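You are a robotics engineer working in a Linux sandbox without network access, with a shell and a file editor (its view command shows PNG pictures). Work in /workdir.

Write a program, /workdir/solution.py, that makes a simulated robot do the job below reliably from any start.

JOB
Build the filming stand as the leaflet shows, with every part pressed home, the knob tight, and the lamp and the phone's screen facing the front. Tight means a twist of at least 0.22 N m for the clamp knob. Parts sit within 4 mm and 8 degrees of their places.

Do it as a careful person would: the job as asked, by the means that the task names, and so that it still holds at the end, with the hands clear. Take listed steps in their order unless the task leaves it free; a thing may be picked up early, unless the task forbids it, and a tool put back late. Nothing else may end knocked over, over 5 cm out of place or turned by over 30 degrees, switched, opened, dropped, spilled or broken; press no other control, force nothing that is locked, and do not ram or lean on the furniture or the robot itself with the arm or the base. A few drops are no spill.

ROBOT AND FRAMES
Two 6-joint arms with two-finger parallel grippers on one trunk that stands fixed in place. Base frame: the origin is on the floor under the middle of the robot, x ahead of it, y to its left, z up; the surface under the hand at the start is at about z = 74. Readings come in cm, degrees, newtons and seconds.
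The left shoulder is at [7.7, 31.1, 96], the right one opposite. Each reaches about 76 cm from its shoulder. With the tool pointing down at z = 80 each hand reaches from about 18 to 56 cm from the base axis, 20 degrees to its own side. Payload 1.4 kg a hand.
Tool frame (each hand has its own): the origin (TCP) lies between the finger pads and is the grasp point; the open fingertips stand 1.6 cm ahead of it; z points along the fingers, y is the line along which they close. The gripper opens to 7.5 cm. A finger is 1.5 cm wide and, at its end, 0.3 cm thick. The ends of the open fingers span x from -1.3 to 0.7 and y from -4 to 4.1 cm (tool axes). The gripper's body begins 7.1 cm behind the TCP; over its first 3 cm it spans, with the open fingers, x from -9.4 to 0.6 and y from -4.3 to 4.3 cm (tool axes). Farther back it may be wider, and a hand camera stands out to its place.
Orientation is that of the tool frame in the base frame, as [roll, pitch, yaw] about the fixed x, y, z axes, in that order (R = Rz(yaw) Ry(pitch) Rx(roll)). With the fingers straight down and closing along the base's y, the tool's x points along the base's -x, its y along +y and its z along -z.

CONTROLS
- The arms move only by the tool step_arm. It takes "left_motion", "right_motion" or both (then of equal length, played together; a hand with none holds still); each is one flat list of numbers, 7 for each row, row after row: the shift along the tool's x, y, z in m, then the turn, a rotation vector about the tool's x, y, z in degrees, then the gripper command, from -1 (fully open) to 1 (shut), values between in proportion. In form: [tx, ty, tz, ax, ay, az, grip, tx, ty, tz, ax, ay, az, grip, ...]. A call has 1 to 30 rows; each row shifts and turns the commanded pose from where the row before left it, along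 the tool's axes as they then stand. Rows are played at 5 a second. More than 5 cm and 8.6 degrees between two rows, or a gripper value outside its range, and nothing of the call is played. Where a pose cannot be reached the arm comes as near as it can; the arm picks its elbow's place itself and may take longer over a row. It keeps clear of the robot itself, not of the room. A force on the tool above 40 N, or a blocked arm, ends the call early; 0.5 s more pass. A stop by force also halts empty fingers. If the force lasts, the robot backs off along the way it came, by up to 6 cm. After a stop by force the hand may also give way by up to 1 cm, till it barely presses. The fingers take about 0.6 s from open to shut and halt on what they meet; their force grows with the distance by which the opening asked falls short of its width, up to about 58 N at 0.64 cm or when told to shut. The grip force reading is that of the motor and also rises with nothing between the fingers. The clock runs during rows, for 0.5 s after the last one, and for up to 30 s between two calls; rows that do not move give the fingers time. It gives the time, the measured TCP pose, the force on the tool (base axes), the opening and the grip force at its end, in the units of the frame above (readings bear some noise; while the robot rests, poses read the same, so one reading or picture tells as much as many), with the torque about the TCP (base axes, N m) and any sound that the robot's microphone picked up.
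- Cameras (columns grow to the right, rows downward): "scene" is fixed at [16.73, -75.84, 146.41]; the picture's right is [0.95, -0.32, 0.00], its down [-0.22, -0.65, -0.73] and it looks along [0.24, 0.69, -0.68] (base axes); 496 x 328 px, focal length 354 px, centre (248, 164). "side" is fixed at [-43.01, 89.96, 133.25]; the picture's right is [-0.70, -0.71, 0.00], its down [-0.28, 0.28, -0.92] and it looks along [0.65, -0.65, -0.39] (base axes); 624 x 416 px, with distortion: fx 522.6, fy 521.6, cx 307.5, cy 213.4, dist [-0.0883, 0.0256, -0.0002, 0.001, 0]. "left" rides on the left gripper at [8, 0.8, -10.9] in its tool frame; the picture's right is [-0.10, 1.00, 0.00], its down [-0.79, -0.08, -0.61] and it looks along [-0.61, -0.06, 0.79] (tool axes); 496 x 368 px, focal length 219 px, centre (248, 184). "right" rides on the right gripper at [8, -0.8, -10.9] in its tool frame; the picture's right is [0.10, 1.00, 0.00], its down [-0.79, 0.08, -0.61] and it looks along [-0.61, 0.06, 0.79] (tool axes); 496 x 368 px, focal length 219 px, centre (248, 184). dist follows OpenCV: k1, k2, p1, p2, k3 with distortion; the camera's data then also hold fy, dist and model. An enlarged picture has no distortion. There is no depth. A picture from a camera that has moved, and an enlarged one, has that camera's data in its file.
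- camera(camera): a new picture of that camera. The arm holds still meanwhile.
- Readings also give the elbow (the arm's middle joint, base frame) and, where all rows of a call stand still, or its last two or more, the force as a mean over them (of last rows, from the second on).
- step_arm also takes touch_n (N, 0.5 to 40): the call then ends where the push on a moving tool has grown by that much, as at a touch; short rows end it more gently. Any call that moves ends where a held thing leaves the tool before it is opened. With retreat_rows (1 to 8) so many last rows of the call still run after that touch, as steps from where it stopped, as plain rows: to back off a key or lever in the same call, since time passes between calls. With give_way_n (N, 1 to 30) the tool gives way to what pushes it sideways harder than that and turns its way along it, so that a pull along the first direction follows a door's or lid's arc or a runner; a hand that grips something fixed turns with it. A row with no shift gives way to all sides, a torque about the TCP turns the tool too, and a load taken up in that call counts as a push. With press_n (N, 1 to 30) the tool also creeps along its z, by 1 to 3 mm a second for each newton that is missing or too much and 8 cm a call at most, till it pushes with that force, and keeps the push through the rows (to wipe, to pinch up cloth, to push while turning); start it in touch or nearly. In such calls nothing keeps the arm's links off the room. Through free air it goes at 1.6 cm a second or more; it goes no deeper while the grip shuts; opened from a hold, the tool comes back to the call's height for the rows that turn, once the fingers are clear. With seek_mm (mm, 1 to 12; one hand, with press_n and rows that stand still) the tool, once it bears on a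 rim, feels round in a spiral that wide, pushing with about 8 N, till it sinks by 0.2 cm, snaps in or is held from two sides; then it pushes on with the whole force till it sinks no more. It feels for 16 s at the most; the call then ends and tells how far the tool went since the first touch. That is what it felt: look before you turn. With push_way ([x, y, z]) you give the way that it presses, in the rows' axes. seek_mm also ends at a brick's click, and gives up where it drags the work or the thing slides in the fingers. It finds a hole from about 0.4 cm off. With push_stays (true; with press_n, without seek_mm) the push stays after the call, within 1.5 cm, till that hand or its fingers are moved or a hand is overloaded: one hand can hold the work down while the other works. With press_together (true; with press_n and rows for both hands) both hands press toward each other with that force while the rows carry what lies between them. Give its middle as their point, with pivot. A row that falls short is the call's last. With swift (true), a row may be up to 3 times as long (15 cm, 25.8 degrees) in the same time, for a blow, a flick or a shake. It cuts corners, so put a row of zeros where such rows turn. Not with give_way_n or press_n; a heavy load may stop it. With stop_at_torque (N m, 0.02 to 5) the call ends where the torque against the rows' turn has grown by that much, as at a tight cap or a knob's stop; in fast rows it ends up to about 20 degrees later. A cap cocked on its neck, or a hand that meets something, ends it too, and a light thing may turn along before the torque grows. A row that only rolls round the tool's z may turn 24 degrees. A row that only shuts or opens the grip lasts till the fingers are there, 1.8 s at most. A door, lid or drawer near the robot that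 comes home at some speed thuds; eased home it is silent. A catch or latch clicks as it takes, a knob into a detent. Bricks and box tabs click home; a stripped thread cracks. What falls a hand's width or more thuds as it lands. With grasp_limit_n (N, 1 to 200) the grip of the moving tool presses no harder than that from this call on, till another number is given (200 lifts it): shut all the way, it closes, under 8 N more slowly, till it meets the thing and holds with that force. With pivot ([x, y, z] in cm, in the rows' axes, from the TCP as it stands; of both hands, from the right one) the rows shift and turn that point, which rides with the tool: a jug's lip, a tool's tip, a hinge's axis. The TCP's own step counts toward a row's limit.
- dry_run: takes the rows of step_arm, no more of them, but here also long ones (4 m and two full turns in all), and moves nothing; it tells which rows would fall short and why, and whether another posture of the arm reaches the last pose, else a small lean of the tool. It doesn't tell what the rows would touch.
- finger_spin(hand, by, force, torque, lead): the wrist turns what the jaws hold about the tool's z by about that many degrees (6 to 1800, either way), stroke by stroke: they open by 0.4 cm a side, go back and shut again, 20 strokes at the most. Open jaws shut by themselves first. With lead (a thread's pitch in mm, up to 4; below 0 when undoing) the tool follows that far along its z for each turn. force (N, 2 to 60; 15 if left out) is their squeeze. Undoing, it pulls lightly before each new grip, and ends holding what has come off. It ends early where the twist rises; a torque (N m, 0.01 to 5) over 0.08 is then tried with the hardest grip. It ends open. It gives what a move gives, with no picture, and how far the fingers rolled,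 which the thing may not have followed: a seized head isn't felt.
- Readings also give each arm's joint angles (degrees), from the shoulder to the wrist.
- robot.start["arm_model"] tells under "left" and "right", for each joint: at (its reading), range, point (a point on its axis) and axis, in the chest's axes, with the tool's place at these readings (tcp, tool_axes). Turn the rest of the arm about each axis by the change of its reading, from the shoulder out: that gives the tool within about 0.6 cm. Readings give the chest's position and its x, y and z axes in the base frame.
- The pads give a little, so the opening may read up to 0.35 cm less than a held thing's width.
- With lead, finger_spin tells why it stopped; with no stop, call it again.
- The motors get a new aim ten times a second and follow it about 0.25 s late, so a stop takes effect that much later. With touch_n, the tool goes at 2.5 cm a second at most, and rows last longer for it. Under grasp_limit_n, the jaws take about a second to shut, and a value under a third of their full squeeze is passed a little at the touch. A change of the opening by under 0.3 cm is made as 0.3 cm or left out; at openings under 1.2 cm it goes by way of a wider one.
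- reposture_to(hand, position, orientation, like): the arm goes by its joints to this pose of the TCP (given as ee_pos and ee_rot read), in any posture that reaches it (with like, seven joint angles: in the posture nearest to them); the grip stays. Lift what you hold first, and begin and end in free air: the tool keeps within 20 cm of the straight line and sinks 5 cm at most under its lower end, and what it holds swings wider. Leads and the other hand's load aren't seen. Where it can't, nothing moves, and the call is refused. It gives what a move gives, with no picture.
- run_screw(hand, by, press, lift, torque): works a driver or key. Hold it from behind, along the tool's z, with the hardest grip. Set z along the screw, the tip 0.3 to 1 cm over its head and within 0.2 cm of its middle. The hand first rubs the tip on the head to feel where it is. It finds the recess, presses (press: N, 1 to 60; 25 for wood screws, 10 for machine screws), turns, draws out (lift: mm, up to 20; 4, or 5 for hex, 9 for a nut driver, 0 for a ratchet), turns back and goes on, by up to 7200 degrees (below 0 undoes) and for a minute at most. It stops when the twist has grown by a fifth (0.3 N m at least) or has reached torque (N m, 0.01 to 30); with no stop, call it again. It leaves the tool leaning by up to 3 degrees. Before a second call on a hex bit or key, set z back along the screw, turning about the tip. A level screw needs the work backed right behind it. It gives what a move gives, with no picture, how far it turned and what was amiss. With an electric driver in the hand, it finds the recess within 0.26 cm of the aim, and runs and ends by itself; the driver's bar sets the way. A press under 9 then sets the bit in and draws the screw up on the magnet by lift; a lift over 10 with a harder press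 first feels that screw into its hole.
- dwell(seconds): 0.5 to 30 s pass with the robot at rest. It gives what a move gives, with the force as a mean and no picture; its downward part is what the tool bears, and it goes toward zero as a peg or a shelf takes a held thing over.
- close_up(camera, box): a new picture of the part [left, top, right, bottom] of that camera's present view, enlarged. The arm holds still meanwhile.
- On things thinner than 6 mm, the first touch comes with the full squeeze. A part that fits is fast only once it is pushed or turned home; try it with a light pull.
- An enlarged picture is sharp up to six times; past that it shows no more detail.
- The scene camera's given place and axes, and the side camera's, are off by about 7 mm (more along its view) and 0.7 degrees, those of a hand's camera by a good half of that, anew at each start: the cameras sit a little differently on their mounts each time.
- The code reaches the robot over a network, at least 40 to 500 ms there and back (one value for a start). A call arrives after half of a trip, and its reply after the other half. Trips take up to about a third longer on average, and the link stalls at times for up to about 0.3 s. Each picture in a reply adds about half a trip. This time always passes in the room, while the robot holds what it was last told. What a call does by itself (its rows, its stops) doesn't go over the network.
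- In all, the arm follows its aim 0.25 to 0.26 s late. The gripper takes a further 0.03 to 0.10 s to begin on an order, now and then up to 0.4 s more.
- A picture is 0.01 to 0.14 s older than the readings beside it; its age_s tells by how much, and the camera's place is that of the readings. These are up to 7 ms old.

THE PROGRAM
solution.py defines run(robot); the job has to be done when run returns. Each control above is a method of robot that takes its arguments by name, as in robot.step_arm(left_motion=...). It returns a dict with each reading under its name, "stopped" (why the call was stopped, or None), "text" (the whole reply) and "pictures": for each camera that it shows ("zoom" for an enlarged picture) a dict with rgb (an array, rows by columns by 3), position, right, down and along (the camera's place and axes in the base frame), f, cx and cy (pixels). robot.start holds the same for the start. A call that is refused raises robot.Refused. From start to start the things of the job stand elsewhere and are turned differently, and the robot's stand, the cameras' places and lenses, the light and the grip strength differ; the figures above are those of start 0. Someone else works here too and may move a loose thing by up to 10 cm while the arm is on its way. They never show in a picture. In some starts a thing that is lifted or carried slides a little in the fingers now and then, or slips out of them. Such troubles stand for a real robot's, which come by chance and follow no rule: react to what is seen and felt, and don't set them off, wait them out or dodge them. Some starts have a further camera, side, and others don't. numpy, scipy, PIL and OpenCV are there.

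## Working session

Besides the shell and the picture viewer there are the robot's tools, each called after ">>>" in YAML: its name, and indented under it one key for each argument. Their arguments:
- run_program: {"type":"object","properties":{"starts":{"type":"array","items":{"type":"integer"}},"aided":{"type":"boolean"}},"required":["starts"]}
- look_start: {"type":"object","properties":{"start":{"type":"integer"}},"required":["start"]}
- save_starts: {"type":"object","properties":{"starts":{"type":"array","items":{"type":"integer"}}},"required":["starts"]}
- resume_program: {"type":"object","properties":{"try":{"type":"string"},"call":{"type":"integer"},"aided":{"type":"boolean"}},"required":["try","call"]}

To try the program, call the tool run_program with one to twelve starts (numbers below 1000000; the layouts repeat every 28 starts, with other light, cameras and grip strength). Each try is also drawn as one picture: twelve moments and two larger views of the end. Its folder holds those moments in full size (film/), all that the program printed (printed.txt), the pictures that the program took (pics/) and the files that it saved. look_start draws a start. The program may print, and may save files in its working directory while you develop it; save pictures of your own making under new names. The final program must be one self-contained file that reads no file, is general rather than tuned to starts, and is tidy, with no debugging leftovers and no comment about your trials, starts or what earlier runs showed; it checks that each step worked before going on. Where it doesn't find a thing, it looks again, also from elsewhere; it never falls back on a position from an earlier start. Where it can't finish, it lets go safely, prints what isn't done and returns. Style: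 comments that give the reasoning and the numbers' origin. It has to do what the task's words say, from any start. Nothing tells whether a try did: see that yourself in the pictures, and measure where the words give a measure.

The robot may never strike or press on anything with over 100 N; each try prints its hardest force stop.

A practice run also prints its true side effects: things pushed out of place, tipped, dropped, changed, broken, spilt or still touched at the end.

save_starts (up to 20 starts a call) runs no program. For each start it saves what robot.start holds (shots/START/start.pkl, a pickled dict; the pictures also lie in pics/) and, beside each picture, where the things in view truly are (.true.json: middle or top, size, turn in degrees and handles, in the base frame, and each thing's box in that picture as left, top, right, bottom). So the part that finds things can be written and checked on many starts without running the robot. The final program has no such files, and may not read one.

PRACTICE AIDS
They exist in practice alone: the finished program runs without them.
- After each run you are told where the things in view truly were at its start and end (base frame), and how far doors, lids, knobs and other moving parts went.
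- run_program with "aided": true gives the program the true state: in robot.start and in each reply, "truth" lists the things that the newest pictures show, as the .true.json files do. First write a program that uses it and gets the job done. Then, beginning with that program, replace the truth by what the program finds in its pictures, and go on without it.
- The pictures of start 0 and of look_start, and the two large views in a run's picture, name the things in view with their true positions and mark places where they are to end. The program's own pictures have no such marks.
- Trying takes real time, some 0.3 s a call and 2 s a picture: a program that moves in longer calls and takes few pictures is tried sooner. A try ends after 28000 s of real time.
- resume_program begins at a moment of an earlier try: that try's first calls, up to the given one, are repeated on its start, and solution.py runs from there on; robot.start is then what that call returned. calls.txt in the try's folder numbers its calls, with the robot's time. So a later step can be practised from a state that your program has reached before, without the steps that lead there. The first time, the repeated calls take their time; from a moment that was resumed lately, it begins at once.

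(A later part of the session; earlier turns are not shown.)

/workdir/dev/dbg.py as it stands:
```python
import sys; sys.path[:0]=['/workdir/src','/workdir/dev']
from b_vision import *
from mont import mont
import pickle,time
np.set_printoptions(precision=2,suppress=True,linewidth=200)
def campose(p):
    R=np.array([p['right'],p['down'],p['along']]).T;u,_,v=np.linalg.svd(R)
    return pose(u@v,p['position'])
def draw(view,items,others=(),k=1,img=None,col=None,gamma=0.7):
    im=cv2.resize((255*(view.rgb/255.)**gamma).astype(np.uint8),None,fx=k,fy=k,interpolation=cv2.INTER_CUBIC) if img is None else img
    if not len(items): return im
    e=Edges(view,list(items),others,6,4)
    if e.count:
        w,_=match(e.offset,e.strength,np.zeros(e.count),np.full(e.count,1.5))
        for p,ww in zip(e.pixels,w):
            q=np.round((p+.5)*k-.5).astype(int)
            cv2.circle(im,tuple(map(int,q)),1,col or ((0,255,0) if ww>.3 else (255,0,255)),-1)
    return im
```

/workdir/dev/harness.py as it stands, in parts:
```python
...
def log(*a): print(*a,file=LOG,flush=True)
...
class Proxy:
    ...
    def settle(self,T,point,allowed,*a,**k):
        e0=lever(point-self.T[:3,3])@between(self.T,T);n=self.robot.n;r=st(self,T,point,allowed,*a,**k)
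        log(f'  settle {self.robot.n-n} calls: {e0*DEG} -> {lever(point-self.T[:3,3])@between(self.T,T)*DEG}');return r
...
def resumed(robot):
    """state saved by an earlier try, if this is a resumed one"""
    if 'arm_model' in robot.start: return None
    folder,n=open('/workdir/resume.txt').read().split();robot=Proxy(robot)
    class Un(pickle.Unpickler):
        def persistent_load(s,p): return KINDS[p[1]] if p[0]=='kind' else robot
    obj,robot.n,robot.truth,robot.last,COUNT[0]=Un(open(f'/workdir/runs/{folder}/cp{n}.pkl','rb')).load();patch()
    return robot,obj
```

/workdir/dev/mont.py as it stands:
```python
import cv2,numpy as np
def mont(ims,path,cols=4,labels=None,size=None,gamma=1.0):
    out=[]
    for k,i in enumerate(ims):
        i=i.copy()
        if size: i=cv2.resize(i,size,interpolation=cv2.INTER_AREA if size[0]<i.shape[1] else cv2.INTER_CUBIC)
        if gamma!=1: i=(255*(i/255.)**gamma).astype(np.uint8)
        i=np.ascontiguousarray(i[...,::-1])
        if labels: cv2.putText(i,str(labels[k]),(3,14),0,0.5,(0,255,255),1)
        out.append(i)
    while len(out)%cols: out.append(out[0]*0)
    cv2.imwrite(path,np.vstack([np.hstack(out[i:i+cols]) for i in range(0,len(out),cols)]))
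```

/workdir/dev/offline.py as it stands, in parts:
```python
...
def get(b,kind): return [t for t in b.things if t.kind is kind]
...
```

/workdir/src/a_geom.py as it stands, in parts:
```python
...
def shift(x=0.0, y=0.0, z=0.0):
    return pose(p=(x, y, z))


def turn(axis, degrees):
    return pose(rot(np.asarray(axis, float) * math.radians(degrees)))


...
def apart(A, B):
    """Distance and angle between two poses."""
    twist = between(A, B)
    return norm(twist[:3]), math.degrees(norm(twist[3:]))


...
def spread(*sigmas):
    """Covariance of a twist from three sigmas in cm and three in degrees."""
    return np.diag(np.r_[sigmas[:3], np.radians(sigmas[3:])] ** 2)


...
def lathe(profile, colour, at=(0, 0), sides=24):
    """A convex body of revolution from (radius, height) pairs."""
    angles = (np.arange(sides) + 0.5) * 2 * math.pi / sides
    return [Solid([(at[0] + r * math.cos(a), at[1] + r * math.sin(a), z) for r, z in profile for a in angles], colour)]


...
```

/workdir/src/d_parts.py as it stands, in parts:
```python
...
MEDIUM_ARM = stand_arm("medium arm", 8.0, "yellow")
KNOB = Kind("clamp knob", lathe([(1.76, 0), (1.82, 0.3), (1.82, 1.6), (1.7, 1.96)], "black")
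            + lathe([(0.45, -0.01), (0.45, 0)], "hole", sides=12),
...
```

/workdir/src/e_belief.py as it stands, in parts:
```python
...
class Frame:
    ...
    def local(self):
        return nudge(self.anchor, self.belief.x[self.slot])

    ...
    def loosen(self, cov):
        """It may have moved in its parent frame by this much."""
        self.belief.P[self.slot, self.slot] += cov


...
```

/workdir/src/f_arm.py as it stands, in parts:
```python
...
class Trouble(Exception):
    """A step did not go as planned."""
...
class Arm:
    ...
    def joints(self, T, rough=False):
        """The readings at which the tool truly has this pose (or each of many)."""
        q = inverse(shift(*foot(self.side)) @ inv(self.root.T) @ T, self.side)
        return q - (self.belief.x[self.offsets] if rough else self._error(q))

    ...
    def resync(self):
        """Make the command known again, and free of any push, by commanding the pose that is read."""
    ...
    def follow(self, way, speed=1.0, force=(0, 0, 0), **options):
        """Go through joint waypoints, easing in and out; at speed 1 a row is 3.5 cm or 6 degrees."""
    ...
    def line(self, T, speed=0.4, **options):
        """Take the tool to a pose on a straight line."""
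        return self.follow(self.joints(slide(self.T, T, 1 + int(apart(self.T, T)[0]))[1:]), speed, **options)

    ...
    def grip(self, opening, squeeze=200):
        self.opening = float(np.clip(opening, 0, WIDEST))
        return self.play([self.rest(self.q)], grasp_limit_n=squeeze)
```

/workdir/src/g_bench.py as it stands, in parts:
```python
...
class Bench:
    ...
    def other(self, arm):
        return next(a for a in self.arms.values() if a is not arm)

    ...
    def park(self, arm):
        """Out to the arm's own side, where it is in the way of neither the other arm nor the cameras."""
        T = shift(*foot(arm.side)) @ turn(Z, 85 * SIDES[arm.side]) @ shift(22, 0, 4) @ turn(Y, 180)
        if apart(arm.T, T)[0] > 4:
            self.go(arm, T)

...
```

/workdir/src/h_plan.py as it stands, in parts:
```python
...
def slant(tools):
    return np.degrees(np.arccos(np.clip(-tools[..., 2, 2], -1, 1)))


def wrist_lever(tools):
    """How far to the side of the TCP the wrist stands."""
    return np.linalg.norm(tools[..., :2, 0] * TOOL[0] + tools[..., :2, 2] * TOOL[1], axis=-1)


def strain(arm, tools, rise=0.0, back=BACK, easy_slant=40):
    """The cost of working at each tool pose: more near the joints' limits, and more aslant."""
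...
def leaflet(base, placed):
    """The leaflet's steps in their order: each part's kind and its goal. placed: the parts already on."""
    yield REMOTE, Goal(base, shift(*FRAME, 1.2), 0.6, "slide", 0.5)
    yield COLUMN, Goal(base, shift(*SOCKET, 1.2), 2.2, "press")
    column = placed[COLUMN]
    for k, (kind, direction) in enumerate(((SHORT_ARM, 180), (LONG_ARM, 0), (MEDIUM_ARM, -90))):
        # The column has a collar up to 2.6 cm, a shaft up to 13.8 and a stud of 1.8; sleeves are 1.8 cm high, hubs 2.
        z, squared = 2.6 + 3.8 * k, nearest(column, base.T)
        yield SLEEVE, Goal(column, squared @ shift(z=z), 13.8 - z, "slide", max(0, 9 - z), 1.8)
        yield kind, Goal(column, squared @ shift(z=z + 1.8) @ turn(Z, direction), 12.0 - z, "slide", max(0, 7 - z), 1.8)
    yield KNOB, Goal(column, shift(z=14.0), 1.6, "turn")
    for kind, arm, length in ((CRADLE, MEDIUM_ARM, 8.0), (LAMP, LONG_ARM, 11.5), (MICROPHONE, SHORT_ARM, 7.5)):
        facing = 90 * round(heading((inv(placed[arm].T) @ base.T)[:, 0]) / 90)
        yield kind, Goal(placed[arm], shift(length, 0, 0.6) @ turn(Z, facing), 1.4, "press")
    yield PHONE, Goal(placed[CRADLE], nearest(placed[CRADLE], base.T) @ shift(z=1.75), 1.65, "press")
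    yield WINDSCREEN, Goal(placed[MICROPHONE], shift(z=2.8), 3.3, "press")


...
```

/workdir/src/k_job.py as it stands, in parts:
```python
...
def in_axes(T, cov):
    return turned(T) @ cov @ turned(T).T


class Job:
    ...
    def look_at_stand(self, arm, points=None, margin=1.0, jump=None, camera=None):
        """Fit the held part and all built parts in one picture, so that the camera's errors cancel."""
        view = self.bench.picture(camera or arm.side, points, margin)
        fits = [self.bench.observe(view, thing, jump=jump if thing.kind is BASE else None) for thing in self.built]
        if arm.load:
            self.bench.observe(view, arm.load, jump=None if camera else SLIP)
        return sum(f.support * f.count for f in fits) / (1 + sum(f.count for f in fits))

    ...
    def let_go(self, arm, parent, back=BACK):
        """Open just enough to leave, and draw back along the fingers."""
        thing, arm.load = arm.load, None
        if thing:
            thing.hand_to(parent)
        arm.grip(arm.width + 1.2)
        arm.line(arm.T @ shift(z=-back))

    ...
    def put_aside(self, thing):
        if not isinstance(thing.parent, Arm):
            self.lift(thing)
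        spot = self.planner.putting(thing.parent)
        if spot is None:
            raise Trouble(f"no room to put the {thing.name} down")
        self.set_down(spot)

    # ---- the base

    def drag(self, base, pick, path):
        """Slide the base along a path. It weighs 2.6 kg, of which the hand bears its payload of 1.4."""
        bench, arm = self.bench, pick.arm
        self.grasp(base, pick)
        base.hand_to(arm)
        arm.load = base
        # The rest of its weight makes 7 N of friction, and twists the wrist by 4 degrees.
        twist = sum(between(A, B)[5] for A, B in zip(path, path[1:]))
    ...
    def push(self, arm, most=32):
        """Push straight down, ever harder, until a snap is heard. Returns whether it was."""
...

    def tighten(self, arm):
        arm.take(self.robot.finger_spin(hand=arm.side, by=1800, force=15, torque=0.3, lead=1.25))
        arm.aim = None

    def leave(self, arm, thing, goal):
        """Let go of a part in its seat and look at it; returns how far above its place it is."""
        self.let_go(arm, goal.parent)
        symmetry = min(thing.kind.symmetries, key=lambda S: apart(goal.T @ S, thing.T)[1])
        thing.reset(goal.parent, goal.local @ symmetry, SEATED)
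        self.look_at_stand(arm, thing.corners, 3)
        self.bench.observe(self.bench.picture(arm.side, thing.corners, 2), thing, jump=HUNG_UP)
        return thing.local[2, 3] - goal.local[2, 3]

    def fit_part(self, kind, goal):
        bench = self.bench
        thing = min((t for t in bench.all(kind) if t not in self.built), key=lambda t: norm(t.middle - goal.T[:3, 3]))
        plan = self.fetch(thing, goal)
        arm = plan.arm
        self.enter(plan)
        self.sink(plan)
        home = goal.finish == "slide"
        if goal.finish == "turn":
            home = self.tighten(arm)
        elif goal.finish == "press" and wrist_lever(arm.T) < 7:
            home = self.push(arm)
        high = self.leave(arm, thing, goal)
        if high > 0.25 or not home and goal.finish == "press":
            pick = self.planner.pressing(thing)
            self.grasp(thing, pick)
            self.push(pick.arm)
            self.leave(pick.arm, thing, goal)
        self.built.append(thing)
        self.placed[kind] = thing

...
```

>>> resume_program:
  try: "030_start18"
  call: 477
  aided: true

```text
start 18: the program ran to its end; ended at 685 s after 0 calls; force stops 0; side effects: none; picture: runs/032_start18/film.png
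truly, at the start (base frame, cm): stand base middle [46.1, 2.2, 76.3], turned -92.0 degrees; spacer sleeve middle [39.0, 38.0, 75.5], turned 158.0 degrees; short stand arm middle [52.4, 41.0, 75.6], turned 170.0 degrees; spacer sleeve middle [41.9, 29.1, 75.5], turned 50.0 degrees; long stand arm middle [58.8, 24.6, 75.6], turned 103.0 degrees; spacer sleeve middle [32.4, 44.0, 75.5], turned 42.0 degrees; medium stand arm middle [60.5, 7.4, 75.6], turned -58.0 degrees; phone middle [51.5, -14.0, 78.6], turned 178.0 degrees; shutter remote middle [29.9, 1.4, 75.4], turned -103.0 degrees; square column middle [55.5, -38.2, 82.4], turned 153.0 degrees; clamp knob middle [38.6, -14.4, 75.6], turned -30.0 degrees; microphone middle [63.9, -32.5, 75.4], turned -2.0 degrees; foam windscreen middle [33.1, -36.0, 76.1], turned -175.0 degrees; video lamp middle [47.6, -40.1, 75.6], turned 57.0 degrees; phone cradle middle [52.1, -21.4, 75.5], turned -6.0 degrees; phone block middle [51.5, -16.0, 75.7], turned -92.0 degrees
truly, at the end (base frame, cm): stand base middle [36.3, 13.0, 76.3], turned -88.0 degrees; spacer sleeve middle [38.8, 13.1, 83.1], turned 92.0 degrees; short stand arm middle [38.6, 16.5, 81.2], turned -88.0 degrees; spacer sleeve middle [38.8, 13.1, 79.3], turned 92.0 degrees; long stand arm middle [38.9, 7.6, 84.9], turned -88.0 degrees; spacer sleeve middle [38.8, 13.0, 87.0], turned 3.0 degrees; medium stand arm middle [35.0, 12.9, 88.7], turned -88.0 degrees; phone middle [51.5, -13.9, 78.6], turned 178.0 degrees; shutter remote middle [33.1, 6.1, 76.7], turned -88.0 degrees; square column middle [38.8, 13.0, 83.6], turned -88.0 degrees; clamp knob middle [38.6, -14.4, 75.6], turned -30.0 degrees; microphone middle [64.0, -32.4, 75.4], turned -2.0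 degrees; foam windscreen middle [33.1, -36.0, 76.1], turned -175.0 degrees; video lamp middle [47.6, -40.1, 75.6], turned 57.0 degrees; phone cradle middle [52.1, -21.3, 75.5], turned -6.0 degrees; work board middle [46.1, 2.3, 74.3], turned -92.0 degrees
```

```bash
cd /workdir; tail -8 runs/032_start18/log.txt; cat runs/032_start18/printed.txt | tail
```

```text
  File "/workdir/src/g_bench.py", line 14, in __init__
    self.arms = {side: Arm(robot, side, self.room) for side in SIDES}
                       ~~~^^^^^^^^^^^^^^^^^^^^^^^^
  File "/workdir/src/f_arm.py", line 37, in __init__
    self.mount = inv(self._read_pose(robot.start)) @ camera_pose(robot.start["pictures"][side])
                                                                 ~~~~~~~~~~~~~~~~~~~~~~~^^^^^^
KeyError: 'left'
```

```bash
cd /workdir; sed -i "s/if 'arm_model' in robot.start: return None/if robot.start.get('t',9)<.5: return None/" dev/harness.py; grep -n "^47[5-8] " runs/030_start18/calls.txt
```

```text
475:475 683.8 s step_arm
476:476 684.1 s close_up
477:477 684.8 s close_up
478:478 691.4 s step_arm
```

>>> resume_program:
  try: "030_start18"
  call: 477
  aided: true

```text
start 18: the program ran to its end; ended at 1144 s after 137 calls; force stops 0; side effects: rig long arm is still touched; rig medium arm is still touched; picture: runs/033_start18/film.png
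truly, at the start (base frame, cm): stand base middle [46.1, 2.2, 76.3], turned -92.0 degrees; spacer sleeve middle [39.0, 38.0, 75.5], turned 158.0 degrees; short stand arm middle [52.4, 41.0, 75.6], turned 170.0 degrees; spacer sleeve middle [41.9, 29.1, 75.5], turned 50.0 degrees; long stand arm middle [58.8, 24.6, 75.6], turned 103.0 degrees; spacer sleeve middle [32.4, 44.0, 75.5], turned 42.0 degrees; medium stand arm middle [60.5, 7.4, 75.6], turned -58.0 degrees; phone middle [51.5, -14.0, 78.6], turned 178.0 degrees; shutter remote middle [29.9, 1.4, 75.4], turned -103.0 degrees; square column middle [55.5, -38.2, 82.4], turned 153.0 degrees; clamp knob middle [38.6, -14.4, 75.6], turned -30.0 degrees; microphone middle [63.9, -32.5, 75.4], turned -2.0 degrees; foam windscreen middle [33.1, -36.0, 76.1], turned -175.0 degrees; video lamp middle [47.6, -40.1, 75.6], turned 57.0 degrees; phone cradle middle [52.1, -21.4, 75.5], turned -6.0 degrees; phone block middle [51.5, -16.0, 75.7], turned -92.0 degrees
truly, at the end (base frame, cm): stand base middle [36.1, 12.8, 76.3], turned -87.0 degrees; spacer sleeve middle [38.6, 13.0, 83.1], turned 93.0 degrees; short stand arm middle [38.4, 16.5, 81.2], turned -87.0 degrees; spacer sleeve middle [38.6, 13.0, 79.3], turned 93.0 degrees; long stand arm middle [38.9, 7.5, 85.0], turned -87.0 degrees; spacer sleeve middle [38.6, 13.0, 86.9], turned 3.0 degrees; medium stand arm middle [34.9, 12.6, 88.8], turned -85.0 degrees; phone middle [51.5, -13.9, 78.6], turned 178.0 degrees; shutter remote middle [33.1, 5.9, 76.7], turned -86.0 degrees; square column middle [38.6, 13.0, 83.6], turned -87.0 degrees; clamp knob middle [38.6, 13.0, 91.5], turned -49.0 degrees; microphone middle [64.0, -32.4, 75.4], turned -2.0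 degrees; foam windscreen middle [33.1, -36.0, 76.1], turned -175.0 degrees; video lamp middle [47.6, -40.2, 75.6], turned 57.0 degrees; phone cradle middle [52.1, -21.3, 75.5], turned -6.0 degrees; work board middle [46.1, 2.3, 74.3], turned -92.0 degrees
```

```bash
cd /workdir; ./l2 18 . '^  o[0-9]\|settle\|cands\|CHECK\|aid.py\|^left\|^right' 330 | head -70
```

```text
runs/033_start18
[477 t=684] STEP clamp knob
[480 t=696] GRASP clamp knob left cost 2.5 slant 2 at [38.4 -14.3 75.6] grip [. . 1.9]
 width 3.48 want 3.6 off [-.09 .18 -.35 -.3 -.24 -.16]
 in hand [-.07 -.01 -.36 1.29 5.36 -.08] F [-.9, .7, -4.2]
[501 t=734] PUT [30.73 -9.92 74.62]
[508 t=745] GRASP clamp knob left cost 1.9 slant 0 at [31. -9.9 75.6] grip [. . 1.9]
 width 3.46 want 3.6 off [-.22 .56 -.39 .58 -.03 -.11]
 in hand [-.14 .02 -.41 .24 4.17 .04] F [-.3, .6, -4.2]
[527 t=767] PUT [30.31 -11.37 74.62]
[535 t=783] GRASP clamp knob left cost 1.9 slant 0 at [30. -11. 75.6] grip [. . 1.9]
 width 3.47 want 3.6 off [.06 -.1 .03 -.41 -.55 .11]
 in hand [.02 .03 .15 .04 4.56 .22] F [-.7, .0, -4.2]
[543 t=794] PUT [30.29 -10.13 74.61]
[551 t=808] GRASP clamp knob left cost 1.9 slant 0 at [30.5 -10.3 75.6] grip [. . 1.9]
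 width 3.48 want 3.6 off [-.07 .18 -.23 -.45 -.37 .14]
 in hand [.02 . -.21 .93 4.51 .36] F [-.9, 1.0, -4.7]
[565 t=827] PUT [31.42 -9.39 74.61]
[572 t=840] GRASP clamp knob left cost 1.9 slant 0 at [31.2 -9.2 75.6] grip [-. . 1.9]
 width 3.44 want 3.6 off [-.16 .22 -.17 -.48 .4 .13]
 in hand [-.06 .01 -.16 . 3.8 -.26] F [-.1, 1.4, -4.4]
[586 t=860] FIT left cost 1.4 slant 4 short .0
 tap[601] aim [.01 .01] hover [-.01 .01] land [-.18 .07] h -.83 rot [.3 .1 -.3]
 [604 t=882] sink off [-.17 .06 .64 .17 -.16 -.34] h .64 F [1.0, -1.3, 13.3]
 [606 t=None] camera {'camera': 'left'} stopped: None {'taken': ''}
 [{'name': 'medium stand arm', 'centre': [35.0, 12.9, 88.8], 'size': [3.4, 10.9, 2.0], 'yaw': -88.0, 'tilt': 4, 'foot_top_z': [87.4, 90.1]}, {'name': 'clamp knob', 'centre': [38.7, 13.1, 91.7], 'size': [3.6, 3.6, 2.0], 'yaw': 49.0, 'tilt': 5, 'foot_top_z': [90.5, 92.8]}]
 [607 t=952.0] finger_spin {'hand': 'left', 'by': 500, 'force': 15, 'torque': .3, 'lead': 1.25} stopped: None {'fingers rolled': 103.0, 'strokes': 5}
spin None [39.01, 12.1, 91.2] [175.4, -4.2, 27.8] 7.46 [35.2, 14.3, .0, 105.2, 54.5, 91.7, -117.3] est [38.99 12.91 90.57]
 [608 t=None] camera {'camera': 'left'} stopped: None {'taken': ''}
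 [{'name': 'medium stand arm', 'centre': [35.0, 12.9, 88.8], 'size': [3.4, 10.9, 2.0], 'yaw': -88.0, 'tilt': 4, 'foot_top_z': [87.4, 90.1]}, {'name': 'clamp knob', 'centre': [38.8, 13.0, 91.5], 'size': [3.6, 3.6, 2.0], 'yaw': -50.0, 'tilt': 0, 'foot_top_z': [90.5, 92.5]}]
 [609 t=1016.3] finger_spin {'hand': 'left', 'by': 500, 'force': 15, 'torque': .3, 'lead': 1.25} stopped: None {'fingers rolled': 3.0, 'strokes': 3}
spin None [38.93, 12.21, 90.35] [177.1, -4.0, 27.5] 7.5 [35.3, 15.8, .0, 105.0, 54.7, 92.2, -117.3] est [38.94 13.02 89.8]
 [610 t=None] camera {'camera': 'left'} stopped: None {'taken': ''}
 [{'name': 'medium stand arm', 'centre': [35.0, 12.9, 88.8], 'size': [3.4, 10.9, 2.0], 'yaw': -88.0, 'tilt': 4, 'foot_top_z': [87.4, 90.1]}, {'name': 'clamp knob', 'centre': [38.8, 13.0, 91.5], 'size': [3.6, 3.6, 2.0], 'yaw': -50.0, 'tilt': 0, 'foot_top_z': [90.5, 92.5]}]
 [611 t=1085.2] finger_spin {'hand': 'left', 'by': 500, 'force': 15, 'torque': .3, 'lead': 1.25} stopped: None {'fingers rolled': 3.0, 'strokes': 3}
spin None [39.19, 12.16, 89.39] [178.7, -4.5, 27.2] 7.48 [35.7, 17.9, .0, 104.6, 54.2, 93.4, -117.3] est [39.19 13. 88.85]
 [612 t=None] camera {'camera': 'left'} stopped: None {'taken': ''}
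 [{'name': 'medium stand arm', 'centre': [35.0, 12.9, 88.8], 'size': [3.4, 10.9, 2.0], 'yaw': -88.0, 'tilt': 4, 'foot_top_z': [87.4, 90.1]}, {'name': 'clamp knob', 'centre': [38.8, 13.0, 91.5], 'size': [3.6, 3.6, 2.0], 'yaw': -50.0, 'tilt': 0, 'foot_top_z': [90.5, 92.5]}]
 [613 t=1143.1] finger_spin {'hand': 'left', 'by': 500, 'force': 15, 'torque': .3, 'lead': 1.25} stopped: the grip shut on nothing {'fingers rolled': 2.0, 'strokes': 2}
spin the grip shut on nothing [39.05, 12.45, 87.88] [-179.5, -4.7, 25.4] 4.45 [35.8, 19.5, .0, 106.1, 52.6, 94.3, -118.8] est [39.08 13.31 87.38]
 [614 t=None] camera {'camera': 'left'} stopped: None {'taken': ''}
 [{'name': 'medium stand arm', 'centre': [35.0, 12.8, 88.8], 'size': [3.4, 10.9, 2.0], 'yaw': -86.0, 'tilt': 2, 'foot_top_z': [87.6, 90.0]}, {'name': 'clamp knob', 'centre': [38.7, 13.0, 91.5], 'size': [3.6, 3.6, 2.0], 'yaw': -50.0, 'tilt': 0, 'foot_top_z': [90.5, 92.5]}]
t: 1143.1
chest position: [-.02, .01, 96.01]
chest axes: [[1.0, .0, .0001], [.0, 1.0, .0], [-.0001, .0, 1.0]]
fingers rolled: 2.0
strokes: 2
stopped: the grip shut on nothing
Traceback (most recent call last):
 File "/workdir/src/k_job.py", line 293, in fit_part
 home = self.tighten(arm)
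 File "/workdir/dev/e1.py", line 12, in tighten
 raise SystemError
SystemError
```

```bash
cd /workdir; grep "  o[0-9].*knob" runs/033_start18/log.txt | sed 's/  */ /g' | cut -c1-150 | head -5; ls runs/033_start18/*.jpg | head -5; ./py -c "
from dbg import *
import glob
f=sorted(glob.glob('runs/033_start18/o*.jpg'));p=sorted(glob.glob('runs/033_start18/pics/*zoom*.png'))
print(p[:3])
ims=[cv2.imread(x)[...,::-1] for x in f[1:3]+p[1:3]]
ims=ims[:2]+[np.uint8(255*(i/255.)**.45) for i in ims[2:]]
mont(ims,'v/a.png',2,size=(496,368))"
```

```text
 o104 [480] clamp knob sup 0.65 n 144 d [-0.16 -0.28 -0.2 -3.58 0.19 -3.58] true [38.6, -14.4, 75.6] yaw -30.0 tilt 0 est-true [-0.17 0.1 0. ]
 o105 [484] clamp knob sup 0.60 n 147 d [ 0.45 0.03 0.17 -0.64 0.75 -0.98] true [38.6, -14.4, 75.6] yaw -30.0 tilt 0 est-true [0.12 0.14 0.02]
 o106 [501] clamp knob sup 0.68 n 120 d [-0.12 -0.01 0.01 2.25 -5.26 0.25] true [38.3, -13.8, 77.9] yaw -30.0 tilt 1 est-true [ 0. -0.08 0.25]
 o107 [503] clamp knob sup 0.63 n 107 d [ 0.01 0.01 0.01 0.1 -0.18 0.11] true [30.8, -9.5, 77.0] yaw -5.0 tilt 4 est-true [ 0.06 -0.06 0.12]
 o108 [508] clamp knob sup 0.60 n 139 d [ 0.16 -0.19 0.12 -0.32 -0.29 -0.92] true [31.0, -10.1, 75.6] yaw -3.0 tilt 0 est-true [-0.05 0.17 -0.01]
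runs/033_start18/o104.jpg
runs/033_start18/o105.jpg
runs/033_start18/o106.jpg
runs/033_start18/o107.jpg
runs/033_start18/o108.jpg
['runs/033_start18/pics/529_zoom.png', 'runs/033_start18/pics/532_zoom.png', 'runs/033_start18/pics/536_zoom.png']
```

View /workdir/v/a.png

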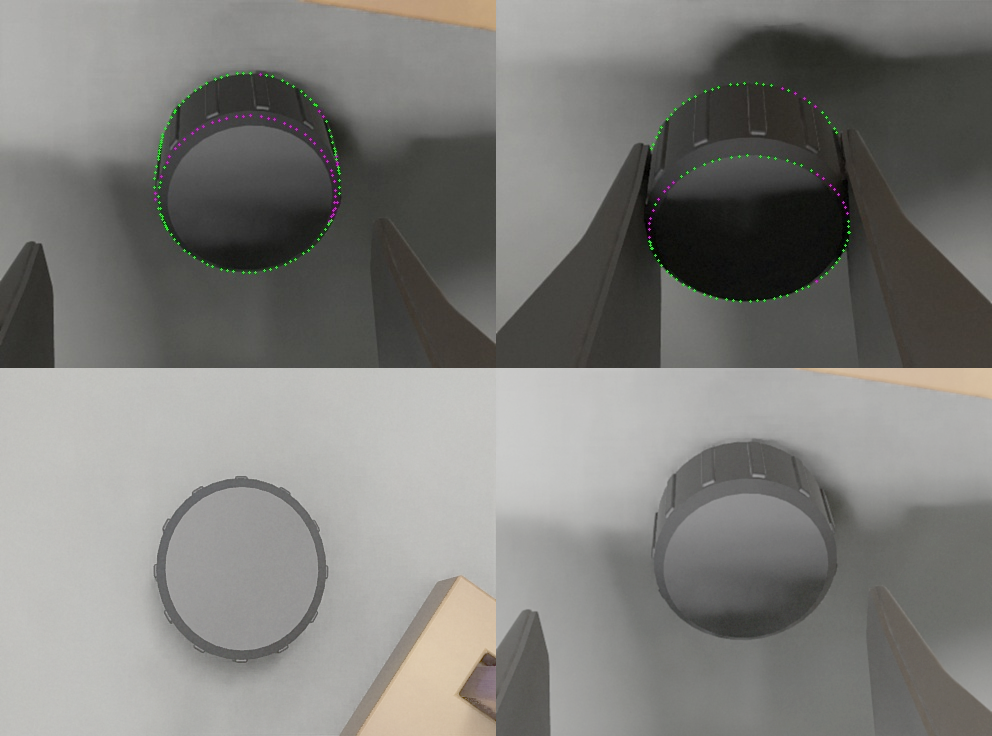

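```bash
cd /workdir; ./py - <<'E'
import re
def sub(f,a,b):
    s=open(f).read();assert s.count(a)==1,(f,a,s.count(a));open(f,'w').write(s.replace(a,b))
open('dev/ed.py','w').write('''def sub(f,a,b):
    f=f if '/' in f else [x for x in __import__('glob').glob('/workdir/src/'+f+'_*.py')][0]
    s=open(f).read();assert s.count(a)==1,(f,a,s.count(a));open(f,'w').write(s.replace(a,b))
def span(f,a,z,b):
    """replace from a up to (not including) z"""
    f=f if '/' in f else [x for x in __import__('glob').glob('/workdir/src/'+f+'_*.py')][0]
    s=open(f).read();assert s.count(a)==1,(f,a,s.count(a));i=s.index(a);j=s.index(z,i) if z else len(s);open(f,'w').write(s[:i]+b+s[j:])
''')
from ed import *
sub('d','lathe([(1.76, 0), (1.82, 0.3), (1.82, 1.6), (1.7, 1.96)], "black")','lathe([(1.81, 0), (1.81, 1.79), (1.61, 1.99)], "black")')
sub('h','''        if goal.finish == "turn":
            costs[slant(inv(goal.T) @ tools) > 4] = np.inf
''','')
sub('h','''    # ---- the base
''','''    def stroke(self, knob):
        """The arm that can turn the knob furthest in one go, and its tool's poses round the knob, clockwise."""
        options = []
        for arm, lean in itertools.product(self.arms, (0, 10, -10, 20, -20)):
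            circle = np.array([turn(Z, -angle) for angle in range(0, 720, 6)]) @ shift(z=1.3) @ turn(Y, 180 + lean) @ shift(z=-PAD)
            ends = np.flatnonzero(np.r_[True, strain(arm, knob.T @ circle, 1.0) > 1.5, True])
            k = np.diff(ends).argmax()
            options.append((np.diff(ends)[k] - abs(lean), arm, circle[ends[k]:ends[k + 1] - 1]))
        _, arm, poses = max(options, key=lambda option: option[0])
        if len(poses) < 6:
            raise Trouble("no hand can turn the knob")
        return arm, poses

    # ---- the base
''')
span('k','    def tighten(self, arm):','    def leave(','''    def tighten(self, knob, goal):
        """Screw the knob down, stroke by stroke, until it sits on the top hub and resists with 0.35 N m."""
        bench = self.bench
        arm, stroke = self.planner.stroke(knob)
        bench.park(bench.other(arm))
        arm.opening = 5.0
        bench.go(arm, knob.T @ stroke[0] @ shift(z=-BACK))
        self.look_at_stand(arm, knob.corners, 3)
        for _ in range(30):
            T = knob.T @ stroke[0]
            arm.line(T, 0.3)
            arm.settle(T, T[:3, 3], in_axes(T, spread(0.15, 0.12, 0.2, 2, 2, 4)))
            arm.grip(0, 15)
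            free = arm.follow(arm.joints(knob.T @ stroke[1:]), 1.0, force=-Z, stop_at_torque=0.3)
            self.log(arm, free)
            arm.resync() if not free else None
            arm.grip(5.0)
            reached = np.argmin([apart(arm.T, knob.T @ G)[1] for G in stroke])
            arm.follow(arm.joints(shift(z=0.3) @ knob.T @ stroke[reached::-1]), 1.3)
            knob.loosen(spread(0.01, 0.01, 0.1, 0.1, 0.1, 0.1))
            self.look_at_stand(arm, knob.corners, 2)
            self.log(arm, knob.local)
            if not free and knob.local[2, 3] < goal.local[2, 3] + 0.2:
                break
        self.let_go(arm, None)

''')
sub('k','''        if goal.finish == "turn":
            home = self.tighten(arm)
        elif goal.finish == "press" and wrist_lever(arm.T) < 7:
            home = self.push(arm)
        high = self.leave(arm, thing, goal)
        if high > 0.25 or not home and goal.finish == "press":
''','''        if goal.finish == "press" and wrist_lever(arm.T) < 7:
            home = self.push(arm)
        high = self.leave(arm, thing, goal)
        if goal.finish == "turn":
            self.built.append(thing)
            self.tighten(thing, goal)
        elif high > 0.25 or not home and goal.finish == "press":
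''')
sub('h','1.65, "press")','1.65, "slide")')
E
cat > dev/e1.py <<'E'
from aid import *
def lg(self,arm,x):
    r=arm.reply;s=arm.side
    if np.ndim(x): log('   knob est z %.2f'%x[2,3],[t for t in self.robot.truth if 'knob' in t['name']])
    else: log('stroke',x,'t',r['t'],'q',arm.q.round(0),'F',r[s+'_ft_force'],'M',r[s+'_ft_torque'],'w',arm.width,'T',arm.T[:3,3])
def main(robot):
    Job.log=lg
    f=Job.tighten
    def g(*a): f(*a);raise SystemError
    Job.tighten=g
    import aid;aid.main(robot)
E
```

```text
(no output)
```

>>> resume_program:
  try: "030_start18"
  call: 477
  aided: true

```text
start 18: the program ran to its end; ended at 1060 s after 158 calls; force stops 0; side effects: none; picture: runs/034_start18/film.png
truly, at the start (base frame, cm): stand base middle [46.1, 2.2, 76.3], turned -92.0 degrees; spacer sleeve middle [39.0, 38.0, 75.5], turned 158.0 degrees; short stand arm middle [52.4, 41.0, 75.6], turned 170.0 degrees; spacer sleeve middle [41.9, 29.1, 75.5], turned 50.0 degrees; long stand arm middle [58.8, 24.6, 75.6], turned 103.0 degrees; spacer sleeve middle [32.4, 44.0, 75.5], turned 42.0 degrees; medium stand arm middle [60.5, 7.4, 75.6], turned -58.0 degrees; phone middle [51.5, -14.0, 78.6], turned 178.0 degrees; shutter remote middle [29.9, 1.4, 75.4], turned -103.0 degrees; square column middle [55.5, -38.2, 82.4], turned 153.0 degrees; clamp knob middle [38.6, -14.4, 75.6], turned -30.0 degrees; microphone middle [63.9, -32.5, 75.4], turned -2.0 degrees; foam windscreen middle [33.1, -36.0, 76.1], turned -175.0 degrees; video lamp middle [47.6, -40.1, 75.6], turned 57.0 degrees; phone cradle middle [52.1, -21.4, 75.5], turned -6.0 degrees; phone block middle [51.5, -16.0, 75.7], turned -92.0 degrees
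truly, at the end (base frame, cm): stand base middle [36.3, 12.9, 76.3], turned -88.0 degrees; spacer sleeve middle [38.8, 13.0, 83.1], turned 92.0 degrees; short stand arm middle [38.6, 16.5, 81.2], turned -88.0 degrees; spacer sleeve middle [38.8, 13.0, 79.3], turned 92.0 degrees; long stand arm middle [38.9, 7.5, 85.0], turned -88.0 degrees; spacer sleeve middle [38.8, 13.1, 86.9], turned 2.0 degrees; medium stand arm middle [35.0, 13.0, 88.8], turned -89.0 degrees; phone middle [51.5, -13.9, 78.6], turned 178.0 degrees; shutter remote middle [33.1, 6.1, 76.7], turned -87.0 degrees; square column middle [38.8, 13.0, 83.6], turned -88.0 degrees; clamp knob middle [38.8, 13.0, 90.8], turned -153.0 degrees; microphone middle [64.0, -32.4, 75.4], turned -2.0 degrees; foam windscreen middle [33.1, -36.0, 76.1], turned -175.0 degrees; video lamp middle [47.6, -40.2, 75.6], turned 57.0 degrees; phone cradle middle [52.1, -21.3, 75.5], turned -6.0 degrees; work board middle [46.1, 2.3, 74.3], turned -92.0 degrees
```

```bash
cd /workdir; ./l2 18 . '^  o[0-9]\|settle\|cands\|CHECK\|aid.py\|^left\|^right' 230 | head -70
```

```text
runs/034_start18
[477 t=684] STEP clamp knob
[480 t=696] GRASP clamp knob left cost 2.6 slant 10 at [38.5 -14.4 75.6] grip [-.09 -.09 1.89]
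 width 3.47 want 3.6 off [-.06 .16 -.33 .02 -1.18 -.37]
 in hand [-.06 -. -.33 .32 -1.22 .08] F [.4, -.4, -3.9]
[501 t=734] FIT left cost 1.4 slant 11 short .0
 tap[516] aim [-.01 .01] hover [-.01 .01] land [.01 .01] h -.72 rot [-.3 -.3 -.3]
 [520 t=763] sink off [-.02 -.04 .53 -.72 .06 .2] h .53 F [2.0, .7, 14.5]
 [524 t=766] left high .74 true [38.8, 13.1, 91.6] yaw -145.0 tilt 0 est-true [-.06 -.09 .]
stroke True t 785.4 q [-35. 17. 97. 64. -. 108.] F [4.3, -3.5, 2.9] M [-.18, -.06, .07] w 3.53 T [38.66 13.07 92.55]
 knob est z 14.72 [{'name': 'clamp knob', 'centre': [38.8, 13.1, 91.5], 'size': [3.6, 3.6, 2.0], 'yaw': -19.0, 'tilt': 0, 'foot_top_z': [90.5, 92.5]}]
stroke True t 812.4 q [-35. 17. 96. 64. -1. 107.] F [5.0, -3.6, 2.9] M [-.2, -.08, .11] w 3.5 T [38.81 13.19 92.55]
 knob est z 14.64 [{'name': 'clamp knob', 'centre': [38.8, 13.1, 91.4], 'size': [3.6, 3.6, 2.0], 'yaw': 110.0, 'tilt': 0, 'foot_top_z': [90.4, 92.4]}]
stroke True t 837.4 q [-35. 17. 97. 63. -. 107.] F [5.3, -4.4, 2.3] M [-.05, .0, .09] w 3.5 T [38.72 13.08 92.26]
 knob est z 14.56 [{'name': 'clamp knob', 'centre': [38.8, 13.1, 91.3], 'size': [3.6, 3.6, 2.0], 'yaw': -124.0, 'tilt': 0, 'foot_top_z': [90.3, 92.3]}]
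stroke True t 862.5 q [-35. 17. 97. 64. -1. 107.] F [4.7, -5.2, 1.5] M [-.08, -.09, .07] w 3.52 T [38.79 13.22 92.32]
 knob est z 14.47 [{'name': 'clamp knob', 'centre': [38.8, 13.1, 91.2], 'size': [3.6, 3.6, 2.0], 'yaw': 3.0, 'tilt': 0, 'foot_top_z': [90.2, 92.2]}]
stroke True t 891.2 q [-35. 17. 97. 63. -1. 107.] F [5.2, -4.5, .6] M [-.18, -.07, .13] w 3.54 T [38.79 13.19 92.21]
 knob est z 14.39 [{'name': 'clamp knob', 'centre': [38.8, 13.1, 91.1], 'size': [3.6, 3.6, 2.0], 'yaw': 129.0, 'tilt': 0, 'foot_top_z': [90.1, 92.2]}]
stroke True t 915.9 q [-35. 17. 97. 63. -1. 106.] F [6.4, -3.4, 1.1] M [-.24, -.18, .13] w 3.52 T [38.8 13.13 92.23]
 knob est z 14.32 [{'name': 'clamp knob', 'centre': [38.8, 13.1, 91.1], 'size': [3.6, 3.6, 2.0], 'yaw': -105.0, 'tilt': 0, 'foot_top_z': [90.1, 92.1]}]
stroke True t 944.6 q [-35. 18. 97. 63. -1. 106.] F [5.8, -2.7, .2] M [-.16, -.21, .11] w 3.5 T [38.88 13.18 91.99]
 knob est z 14.26 [{'name': 'clamp knob', 'centre': [38.8, 13.1, 91.0], 'size': [3.6, 3.6, 2.0], 'yaw': 21.0, 'tilt': 0, 'foot_top_z': [90.0, 92.0]}]
stroke True t 971.1 q [-35. 18. 97. 63. -1. 106.] F [5.3, -4.0, .3] M [-.18, -.23, .1] w 3.5 T [38.83 13.15 92.01]
 knob est z 14.19 [{'name': 'clamp knob', 'centre': [38.8, 13.0, 90.9], 'size': [3.6, 3.6, 2.0], 'yaw': 146.0, 'tilt': 0, 'foot_top_z': [89.9, 91.9]}]
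stroke True t 998.5 q [-35. 18. 97. 63. -2. 106.] F [4.7, -2.8, 1.0] M [-.18, -.23, .15] w 3.54 T [38.88 13.14 91.92]
 knob est z 14.10 [{'name': 'clamp knob', 'centre': [38.8, 13.0, 90.8], 'size': [3.6, 3.6, 2.0], 'yaw': -89.0, 'tilt': 0, 'foot_top_z': [89.8, 91.8]}]
stroke True t 1028.3 q [-36. 18. 97. 63. -1. 105.] F [6.2, -4.5, 1.1] M [-.03, -.08, .36] w 3.5 T [38.66 13.02 91.88]
 knob est z 14.07 [{'name': 'clamp knob', 'centre': [38.8, 13.0, 90.8], 'size': [3.6, 3.6, 2.0], 'yaw': -152.0, 'tilt': 0, 'foot_top_z': [89.8, 91.8]}]
 [629 t=1050.3] step_arm {'stop_at_torque': .3} stopped: stopped in row 13 (left hand): the torque grew by the amount asked; the commanded pose is now the measured one {'stopped in row 13 (left hand)': 'the torque grew by the amou
stroke False t 1050.3 q [-23. 26. 85. 66. -1. -56.] F [1.4, .9, 1.1] M [-.04, .0, -.26] w 3.53 T [38.73 12.95 91.94]
 knob est z 14.07 [{'name': 'clamp knob', 'centre': [38.8, 13.0, 90.8], 'size': [3.6, 3.6, 2.0], 'yaw': -153.0, 'tilt': 0, 'foot_top_z': [89.8, 91.8]}]
Traceback (most recent call last):
 File "/workdir/src/k_job.py", line 319, in fit_part
 self.tighten(thing, goal)
 ~~~~~~~~~~~~^^^^^^^^^^^^^
 File "/workdir/dev/e1.py", line 9, in g
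 def g(*a): f(*a);raise SystemError
 ^^^^^^^^^^^^^^^^^
SystemError
```

```bash
cd /workdir; cat > dev/e1.py <<'E'
from harness import *
def main(robot):
    def show(tag,r):
        t=robot.camera(camera='left').get('truth',[])
        log(tag,r.get('stopped'),r.get('heard'),'M',r['left_ft_torque'],'yaw',r['left_ee_rot'][2],'w',r['left_width'],r['left_gripper_force'],[(x['name'][:6],x['yaw'],x['tilt']) for x in t if 'knob' in x['name'] or 'medium' in x['name'] or 'base' in x['name']])
    show('start',robot.start)
    show('grip',robot.step_arm(left_motion=[0,0,0,0,0,0,1]*3,grasp_limit_n=200))
    for k in range(26):
        show(k,robot.step_arm(left_motion=[0,0,0,0,0,1,1]*2))
E
sed -n 626,631p runs/034_start18/calls.txt
```

```text
626 1042.8 s step_arm
627 1044.0 s step_arm
628 1045.5 s step_arm
629 1050.3 s step_arm
630 1051.3 s reposture_to
631 1052.8 s step_arm
```

>>> resume_program:
  try: "034_start18"
  call: 628
  aided: true

```text
start 18: the program ran to its end; ended at 1087 s after 55 calls; force stops 0; side effects: rig knob is still touched; picture: runs/035_start18/film.png
truly, at the start (base frame, cm): stand base middle [46.1, 2.2, 76.3], turned -92.0 degrees; spacer sleeve middle [39.0, 38.0, 75.5], turned 158.0 degrees; short stand arm middle [52.4, 41.0, 75.6], turned 170.0 degrees; spacer sleeve middle [41.9, 29.1, 75.5], turned 50.0 degrees; long stand arm middle [58.8, 24.6, 75.6], turned 103.0 degrees; spacer sleeve middle [32.4, 44.0, 75.5], turned 42.0 degrees; medium stand arm middle [60.5, 7.4, 75.6], turned -58.0 degrees; phone middle [51.5, -14.0, 78.6], turned 178.0 degrees; shutter remote middle [29.9, 1.4, 75.4], turned -103.0 degrees; square column middle [55.5, -38.2, 82.4], turned 153.0 degrees; clamp knob middle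 [38.6, -14.4, 75.6], turned -30.0 degrees; microphone middle [63.9, -32.5, 75.4], turned -2.0 degrees; foam windscreen middle [33.1, -36.0, 76.1], turned -175.0 degrees; video lamp middle [47.6, -40.1, 75.6], turned 57.0 degrees; phone cradle middle [52.1, -21.4, 75.5], turned -6.0 degrees; phone block middle [51.5, -16.0, 75.7], turned -92.0 degrees
truly, at the end (base frame, cm): stand base middle [36.3, 12.9, 76.3], turned -88.0 degrees; spacer sleeve middle [38.8, 13.0, 83.1], turned 91.0 degrees; short stand arm middle [38.6, 16.5, 81.2], turned -88.0 degrees; spacer sleeve middle [38.7, 13.0, 79.3], turned 92.0 degrees; long stand arm middle [38.9, 7.5, 85.0], turned -89.0 degrees; spacer sleeve middle [38.8, 13.0, 86.9], turned 1.0 degrees; medium stand arm middle [35.0, 13.0, 88.8], turned -90.0 degrees; phone middle [51.5, -13.9, 78.6], turned 178.0 degrees; shutter remote middle [33.1, 6.1, 76.7], turned -88.0 degrees; square column middle [38.8, 13.0, 83.6], turned -88.0 degrees; clamp knob middle [38.8, 13.0, 90.8], turned -173.0 degrees; microphone middle [64.0, -32.5, 75.4], turned -2.0 degrees; foam windscreen middle [33.1, -36.0, 76.1], turned -175.0 degrees; video lamp middle [47.6, -40.2, 75.6], turned 57.0 degrees; phone cradle middle [52.1, -21.3, 75.5], turned -6.0 degrees; work board middle [46.1, 2.3, 74.3], turned -92.0 degrees
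```

```bash
cd /workdir; ./l2 18 . 'zzz' 230 | head -70
```

```text
runs/035_start18
start None None M [-.1, .01, -.08] yaw -88.1 w 3.55 13.6 [('stand ', -88.0, 0), ('medium', -89.0, 0), ('clamp ', -152.0, 0)]
grip None None M [-.02, .47, -.09] yaw -88.0 w 3.49 48.0 [('stand ', -88.0, 0), ('medium', -89.0, 0), ('clamp ', -152.0, 0)]
0 None None M [-.08, .21, .2] yaw -88.2 w 3.49 48.9 [('stand ', -88.0, 0), ('medium', -89.0, 0), ('clamp ', -152.0, 0)]
1 None None M [-.12, .37, .45] yaw -88.5 w 3.49 48.9 [('stand ', -88.0, 0), ('medium', -89.0, 0), ('clamp ', -153.0, 0)]
2 None None M [-.11, .37, .5] yaw -89.9 w 3.49 48.7 [('stand ', -88.0, 0), ('medium', -89.0, 0), ('clamp ', -154.0, 0)]
3 None None M [-.06, .6, .5] yaw -91.5 w 3.49 48.6 [('stand ', -88.0, 0), ('medium', -89.0, 0), ('clamp ', -155.0, 0)]
4 None None M [-.33, -.08, .57] yaw -94.1 w 3.49 48.2 [('stand ', -88.0, 0), ('medium', -89.0, 0), ('clamp ', -158.0, 0)]
5 None None M [-.23, -.16, .58] yaw -95.8 w 3.49 48.5 [('stand ', -88.0, 0), ('medium', -89.0, 0), ('clamp ', -160.0, 0)]
6 None None M [-.23, -.2, .64] yaw -97.8 w 3.49 49.3 [('stand ', -88.0, 0), ('medium', -89.0, 0), ('clamp ', -162.0, 0)]
7 None None M [-.23, -.19, .68] yaw -99.5 w 3.49 48.6 [('stand ', -88.0, 0), ('medium', -89.0, 0), ('clamp ', -163.0, 0)]
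8 None None M [-.19, -.08, .7] yaw -100.9 w 3.49 48.4 [('stand ', -88.0, 0), ('medium', -89.0, 0), ('clamp ', -164.0, 0)]
9 None None M [-.16, -.12, .77] yaw -102.9 w 3.49 48.4 [('stand ', -88.0, 0), ('medium', -89.0, 0), ('clamp ', -165.0, 0)]
10 None None M [-.06, .16, .69] yaw -105.0 w 3.49 48.6 [('stand ', -88.0, 0), ('medium', -89.0, 0), ('clamp ', -165.0, 0)]
11 None None M [-.09, .23, .68] yaw -106.9 w 3.49 49.1 [('stand ', -88.0, 0), ('medium', -89.0, 0), ('clamp ', -165.0, 0)]
12 None None M [-.1, .0, .68] yaw -109.0 w 3.48 48.4 [('stand ', -88.0, 0), ('medium', -89.0, 0), ('clamp ', -165.0, 0)]
13 None None M [-.12, .07, .66] yaw -111.0 w 3.48 48.4 [('stand ', -88.0, 0), ('medium', -89.0, 0), ('clamp ', -166.0, 0)]
14 None None M [-.12, .01, .67] yaw -113.2 w 3.47 48.0 [('stand ', -88.0, 0), ('medium', -89.0, 0), ('clamp ', -166.0, 0)]
15 None None M [-.11, .02, .71] yaw -114.9 w 3.46 47.3 [('stand ', -88.0, 0), ('medium', -89.0, 0), ('clamp ', -166.0, 0)]
16 None None M [-.11, -.04, .7] yaw -117.1 w 3.46 47.1 [('stand ', -88.0, 0), ('medium', -89.0, 0), ('clamp ', -166.0, 0)]
17 None None M [-.12, -.05, .77] yaw -118.9 w 3.46 47.2 [('stand ', -88.0, 0), ('medium', -89.0, 0), ('clamp ', -166.0, 0)]
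18 None None M [.13, .02, .69] yaw -120.9 w 3.49 49.7 [('stand ', -88.0, 0), ('medium', -89.0, 0), ('clamp ', -166.0, 0)]
19 None None M [.03, -.24, .79] yaw -122.2 w 3.49 48.9 [('stand ', -88.0, 0), ('medium', -89.0, 0), ('clamp ', -167.0, 0)]
20 None None M [.02, -.14, .86] yaw -124.0 w 3.49 49.0 [('stand ', -88.0, 0), ('medium', -89.0, 0), ('clamp ', -169.0, 0)]
21 None None M [.0, -.13, .9] yaw -125.5 w 3.49 49.0 [('stand ', -88.0, 0), ('medium', -90.0, 0), ('clamp ', -170.0, 0)]
22 None None M [-.02, -.25, .98] yaw -127.4 w 3.49 49.1 [('stand ', -88.0, 0), ('medium', -90.0, 0), ('clamp ', -172.0, 0)]
23 None None M [-.01, -.03, .77] yaw -130.2 w 3.47 47.7 [('stand ', -88.0, 0), ('medium', -90.0, 0), ('clamp ', -172.0, 0)]
24 None None M [-.01, .02, .77] yaw -132.0 w 3.46 47.5 [('stand ', -88.0, 0), ('medium', -90.0, 0), ('clamp ', -172.0, 0)]
25 None None M [.0, .0, .77] yaw -134.1 w 3.46 47.6 [('stand ', -88.0, 0), ('medium', -90.0, 0), ('clamp ', -173.0, 0)]
```

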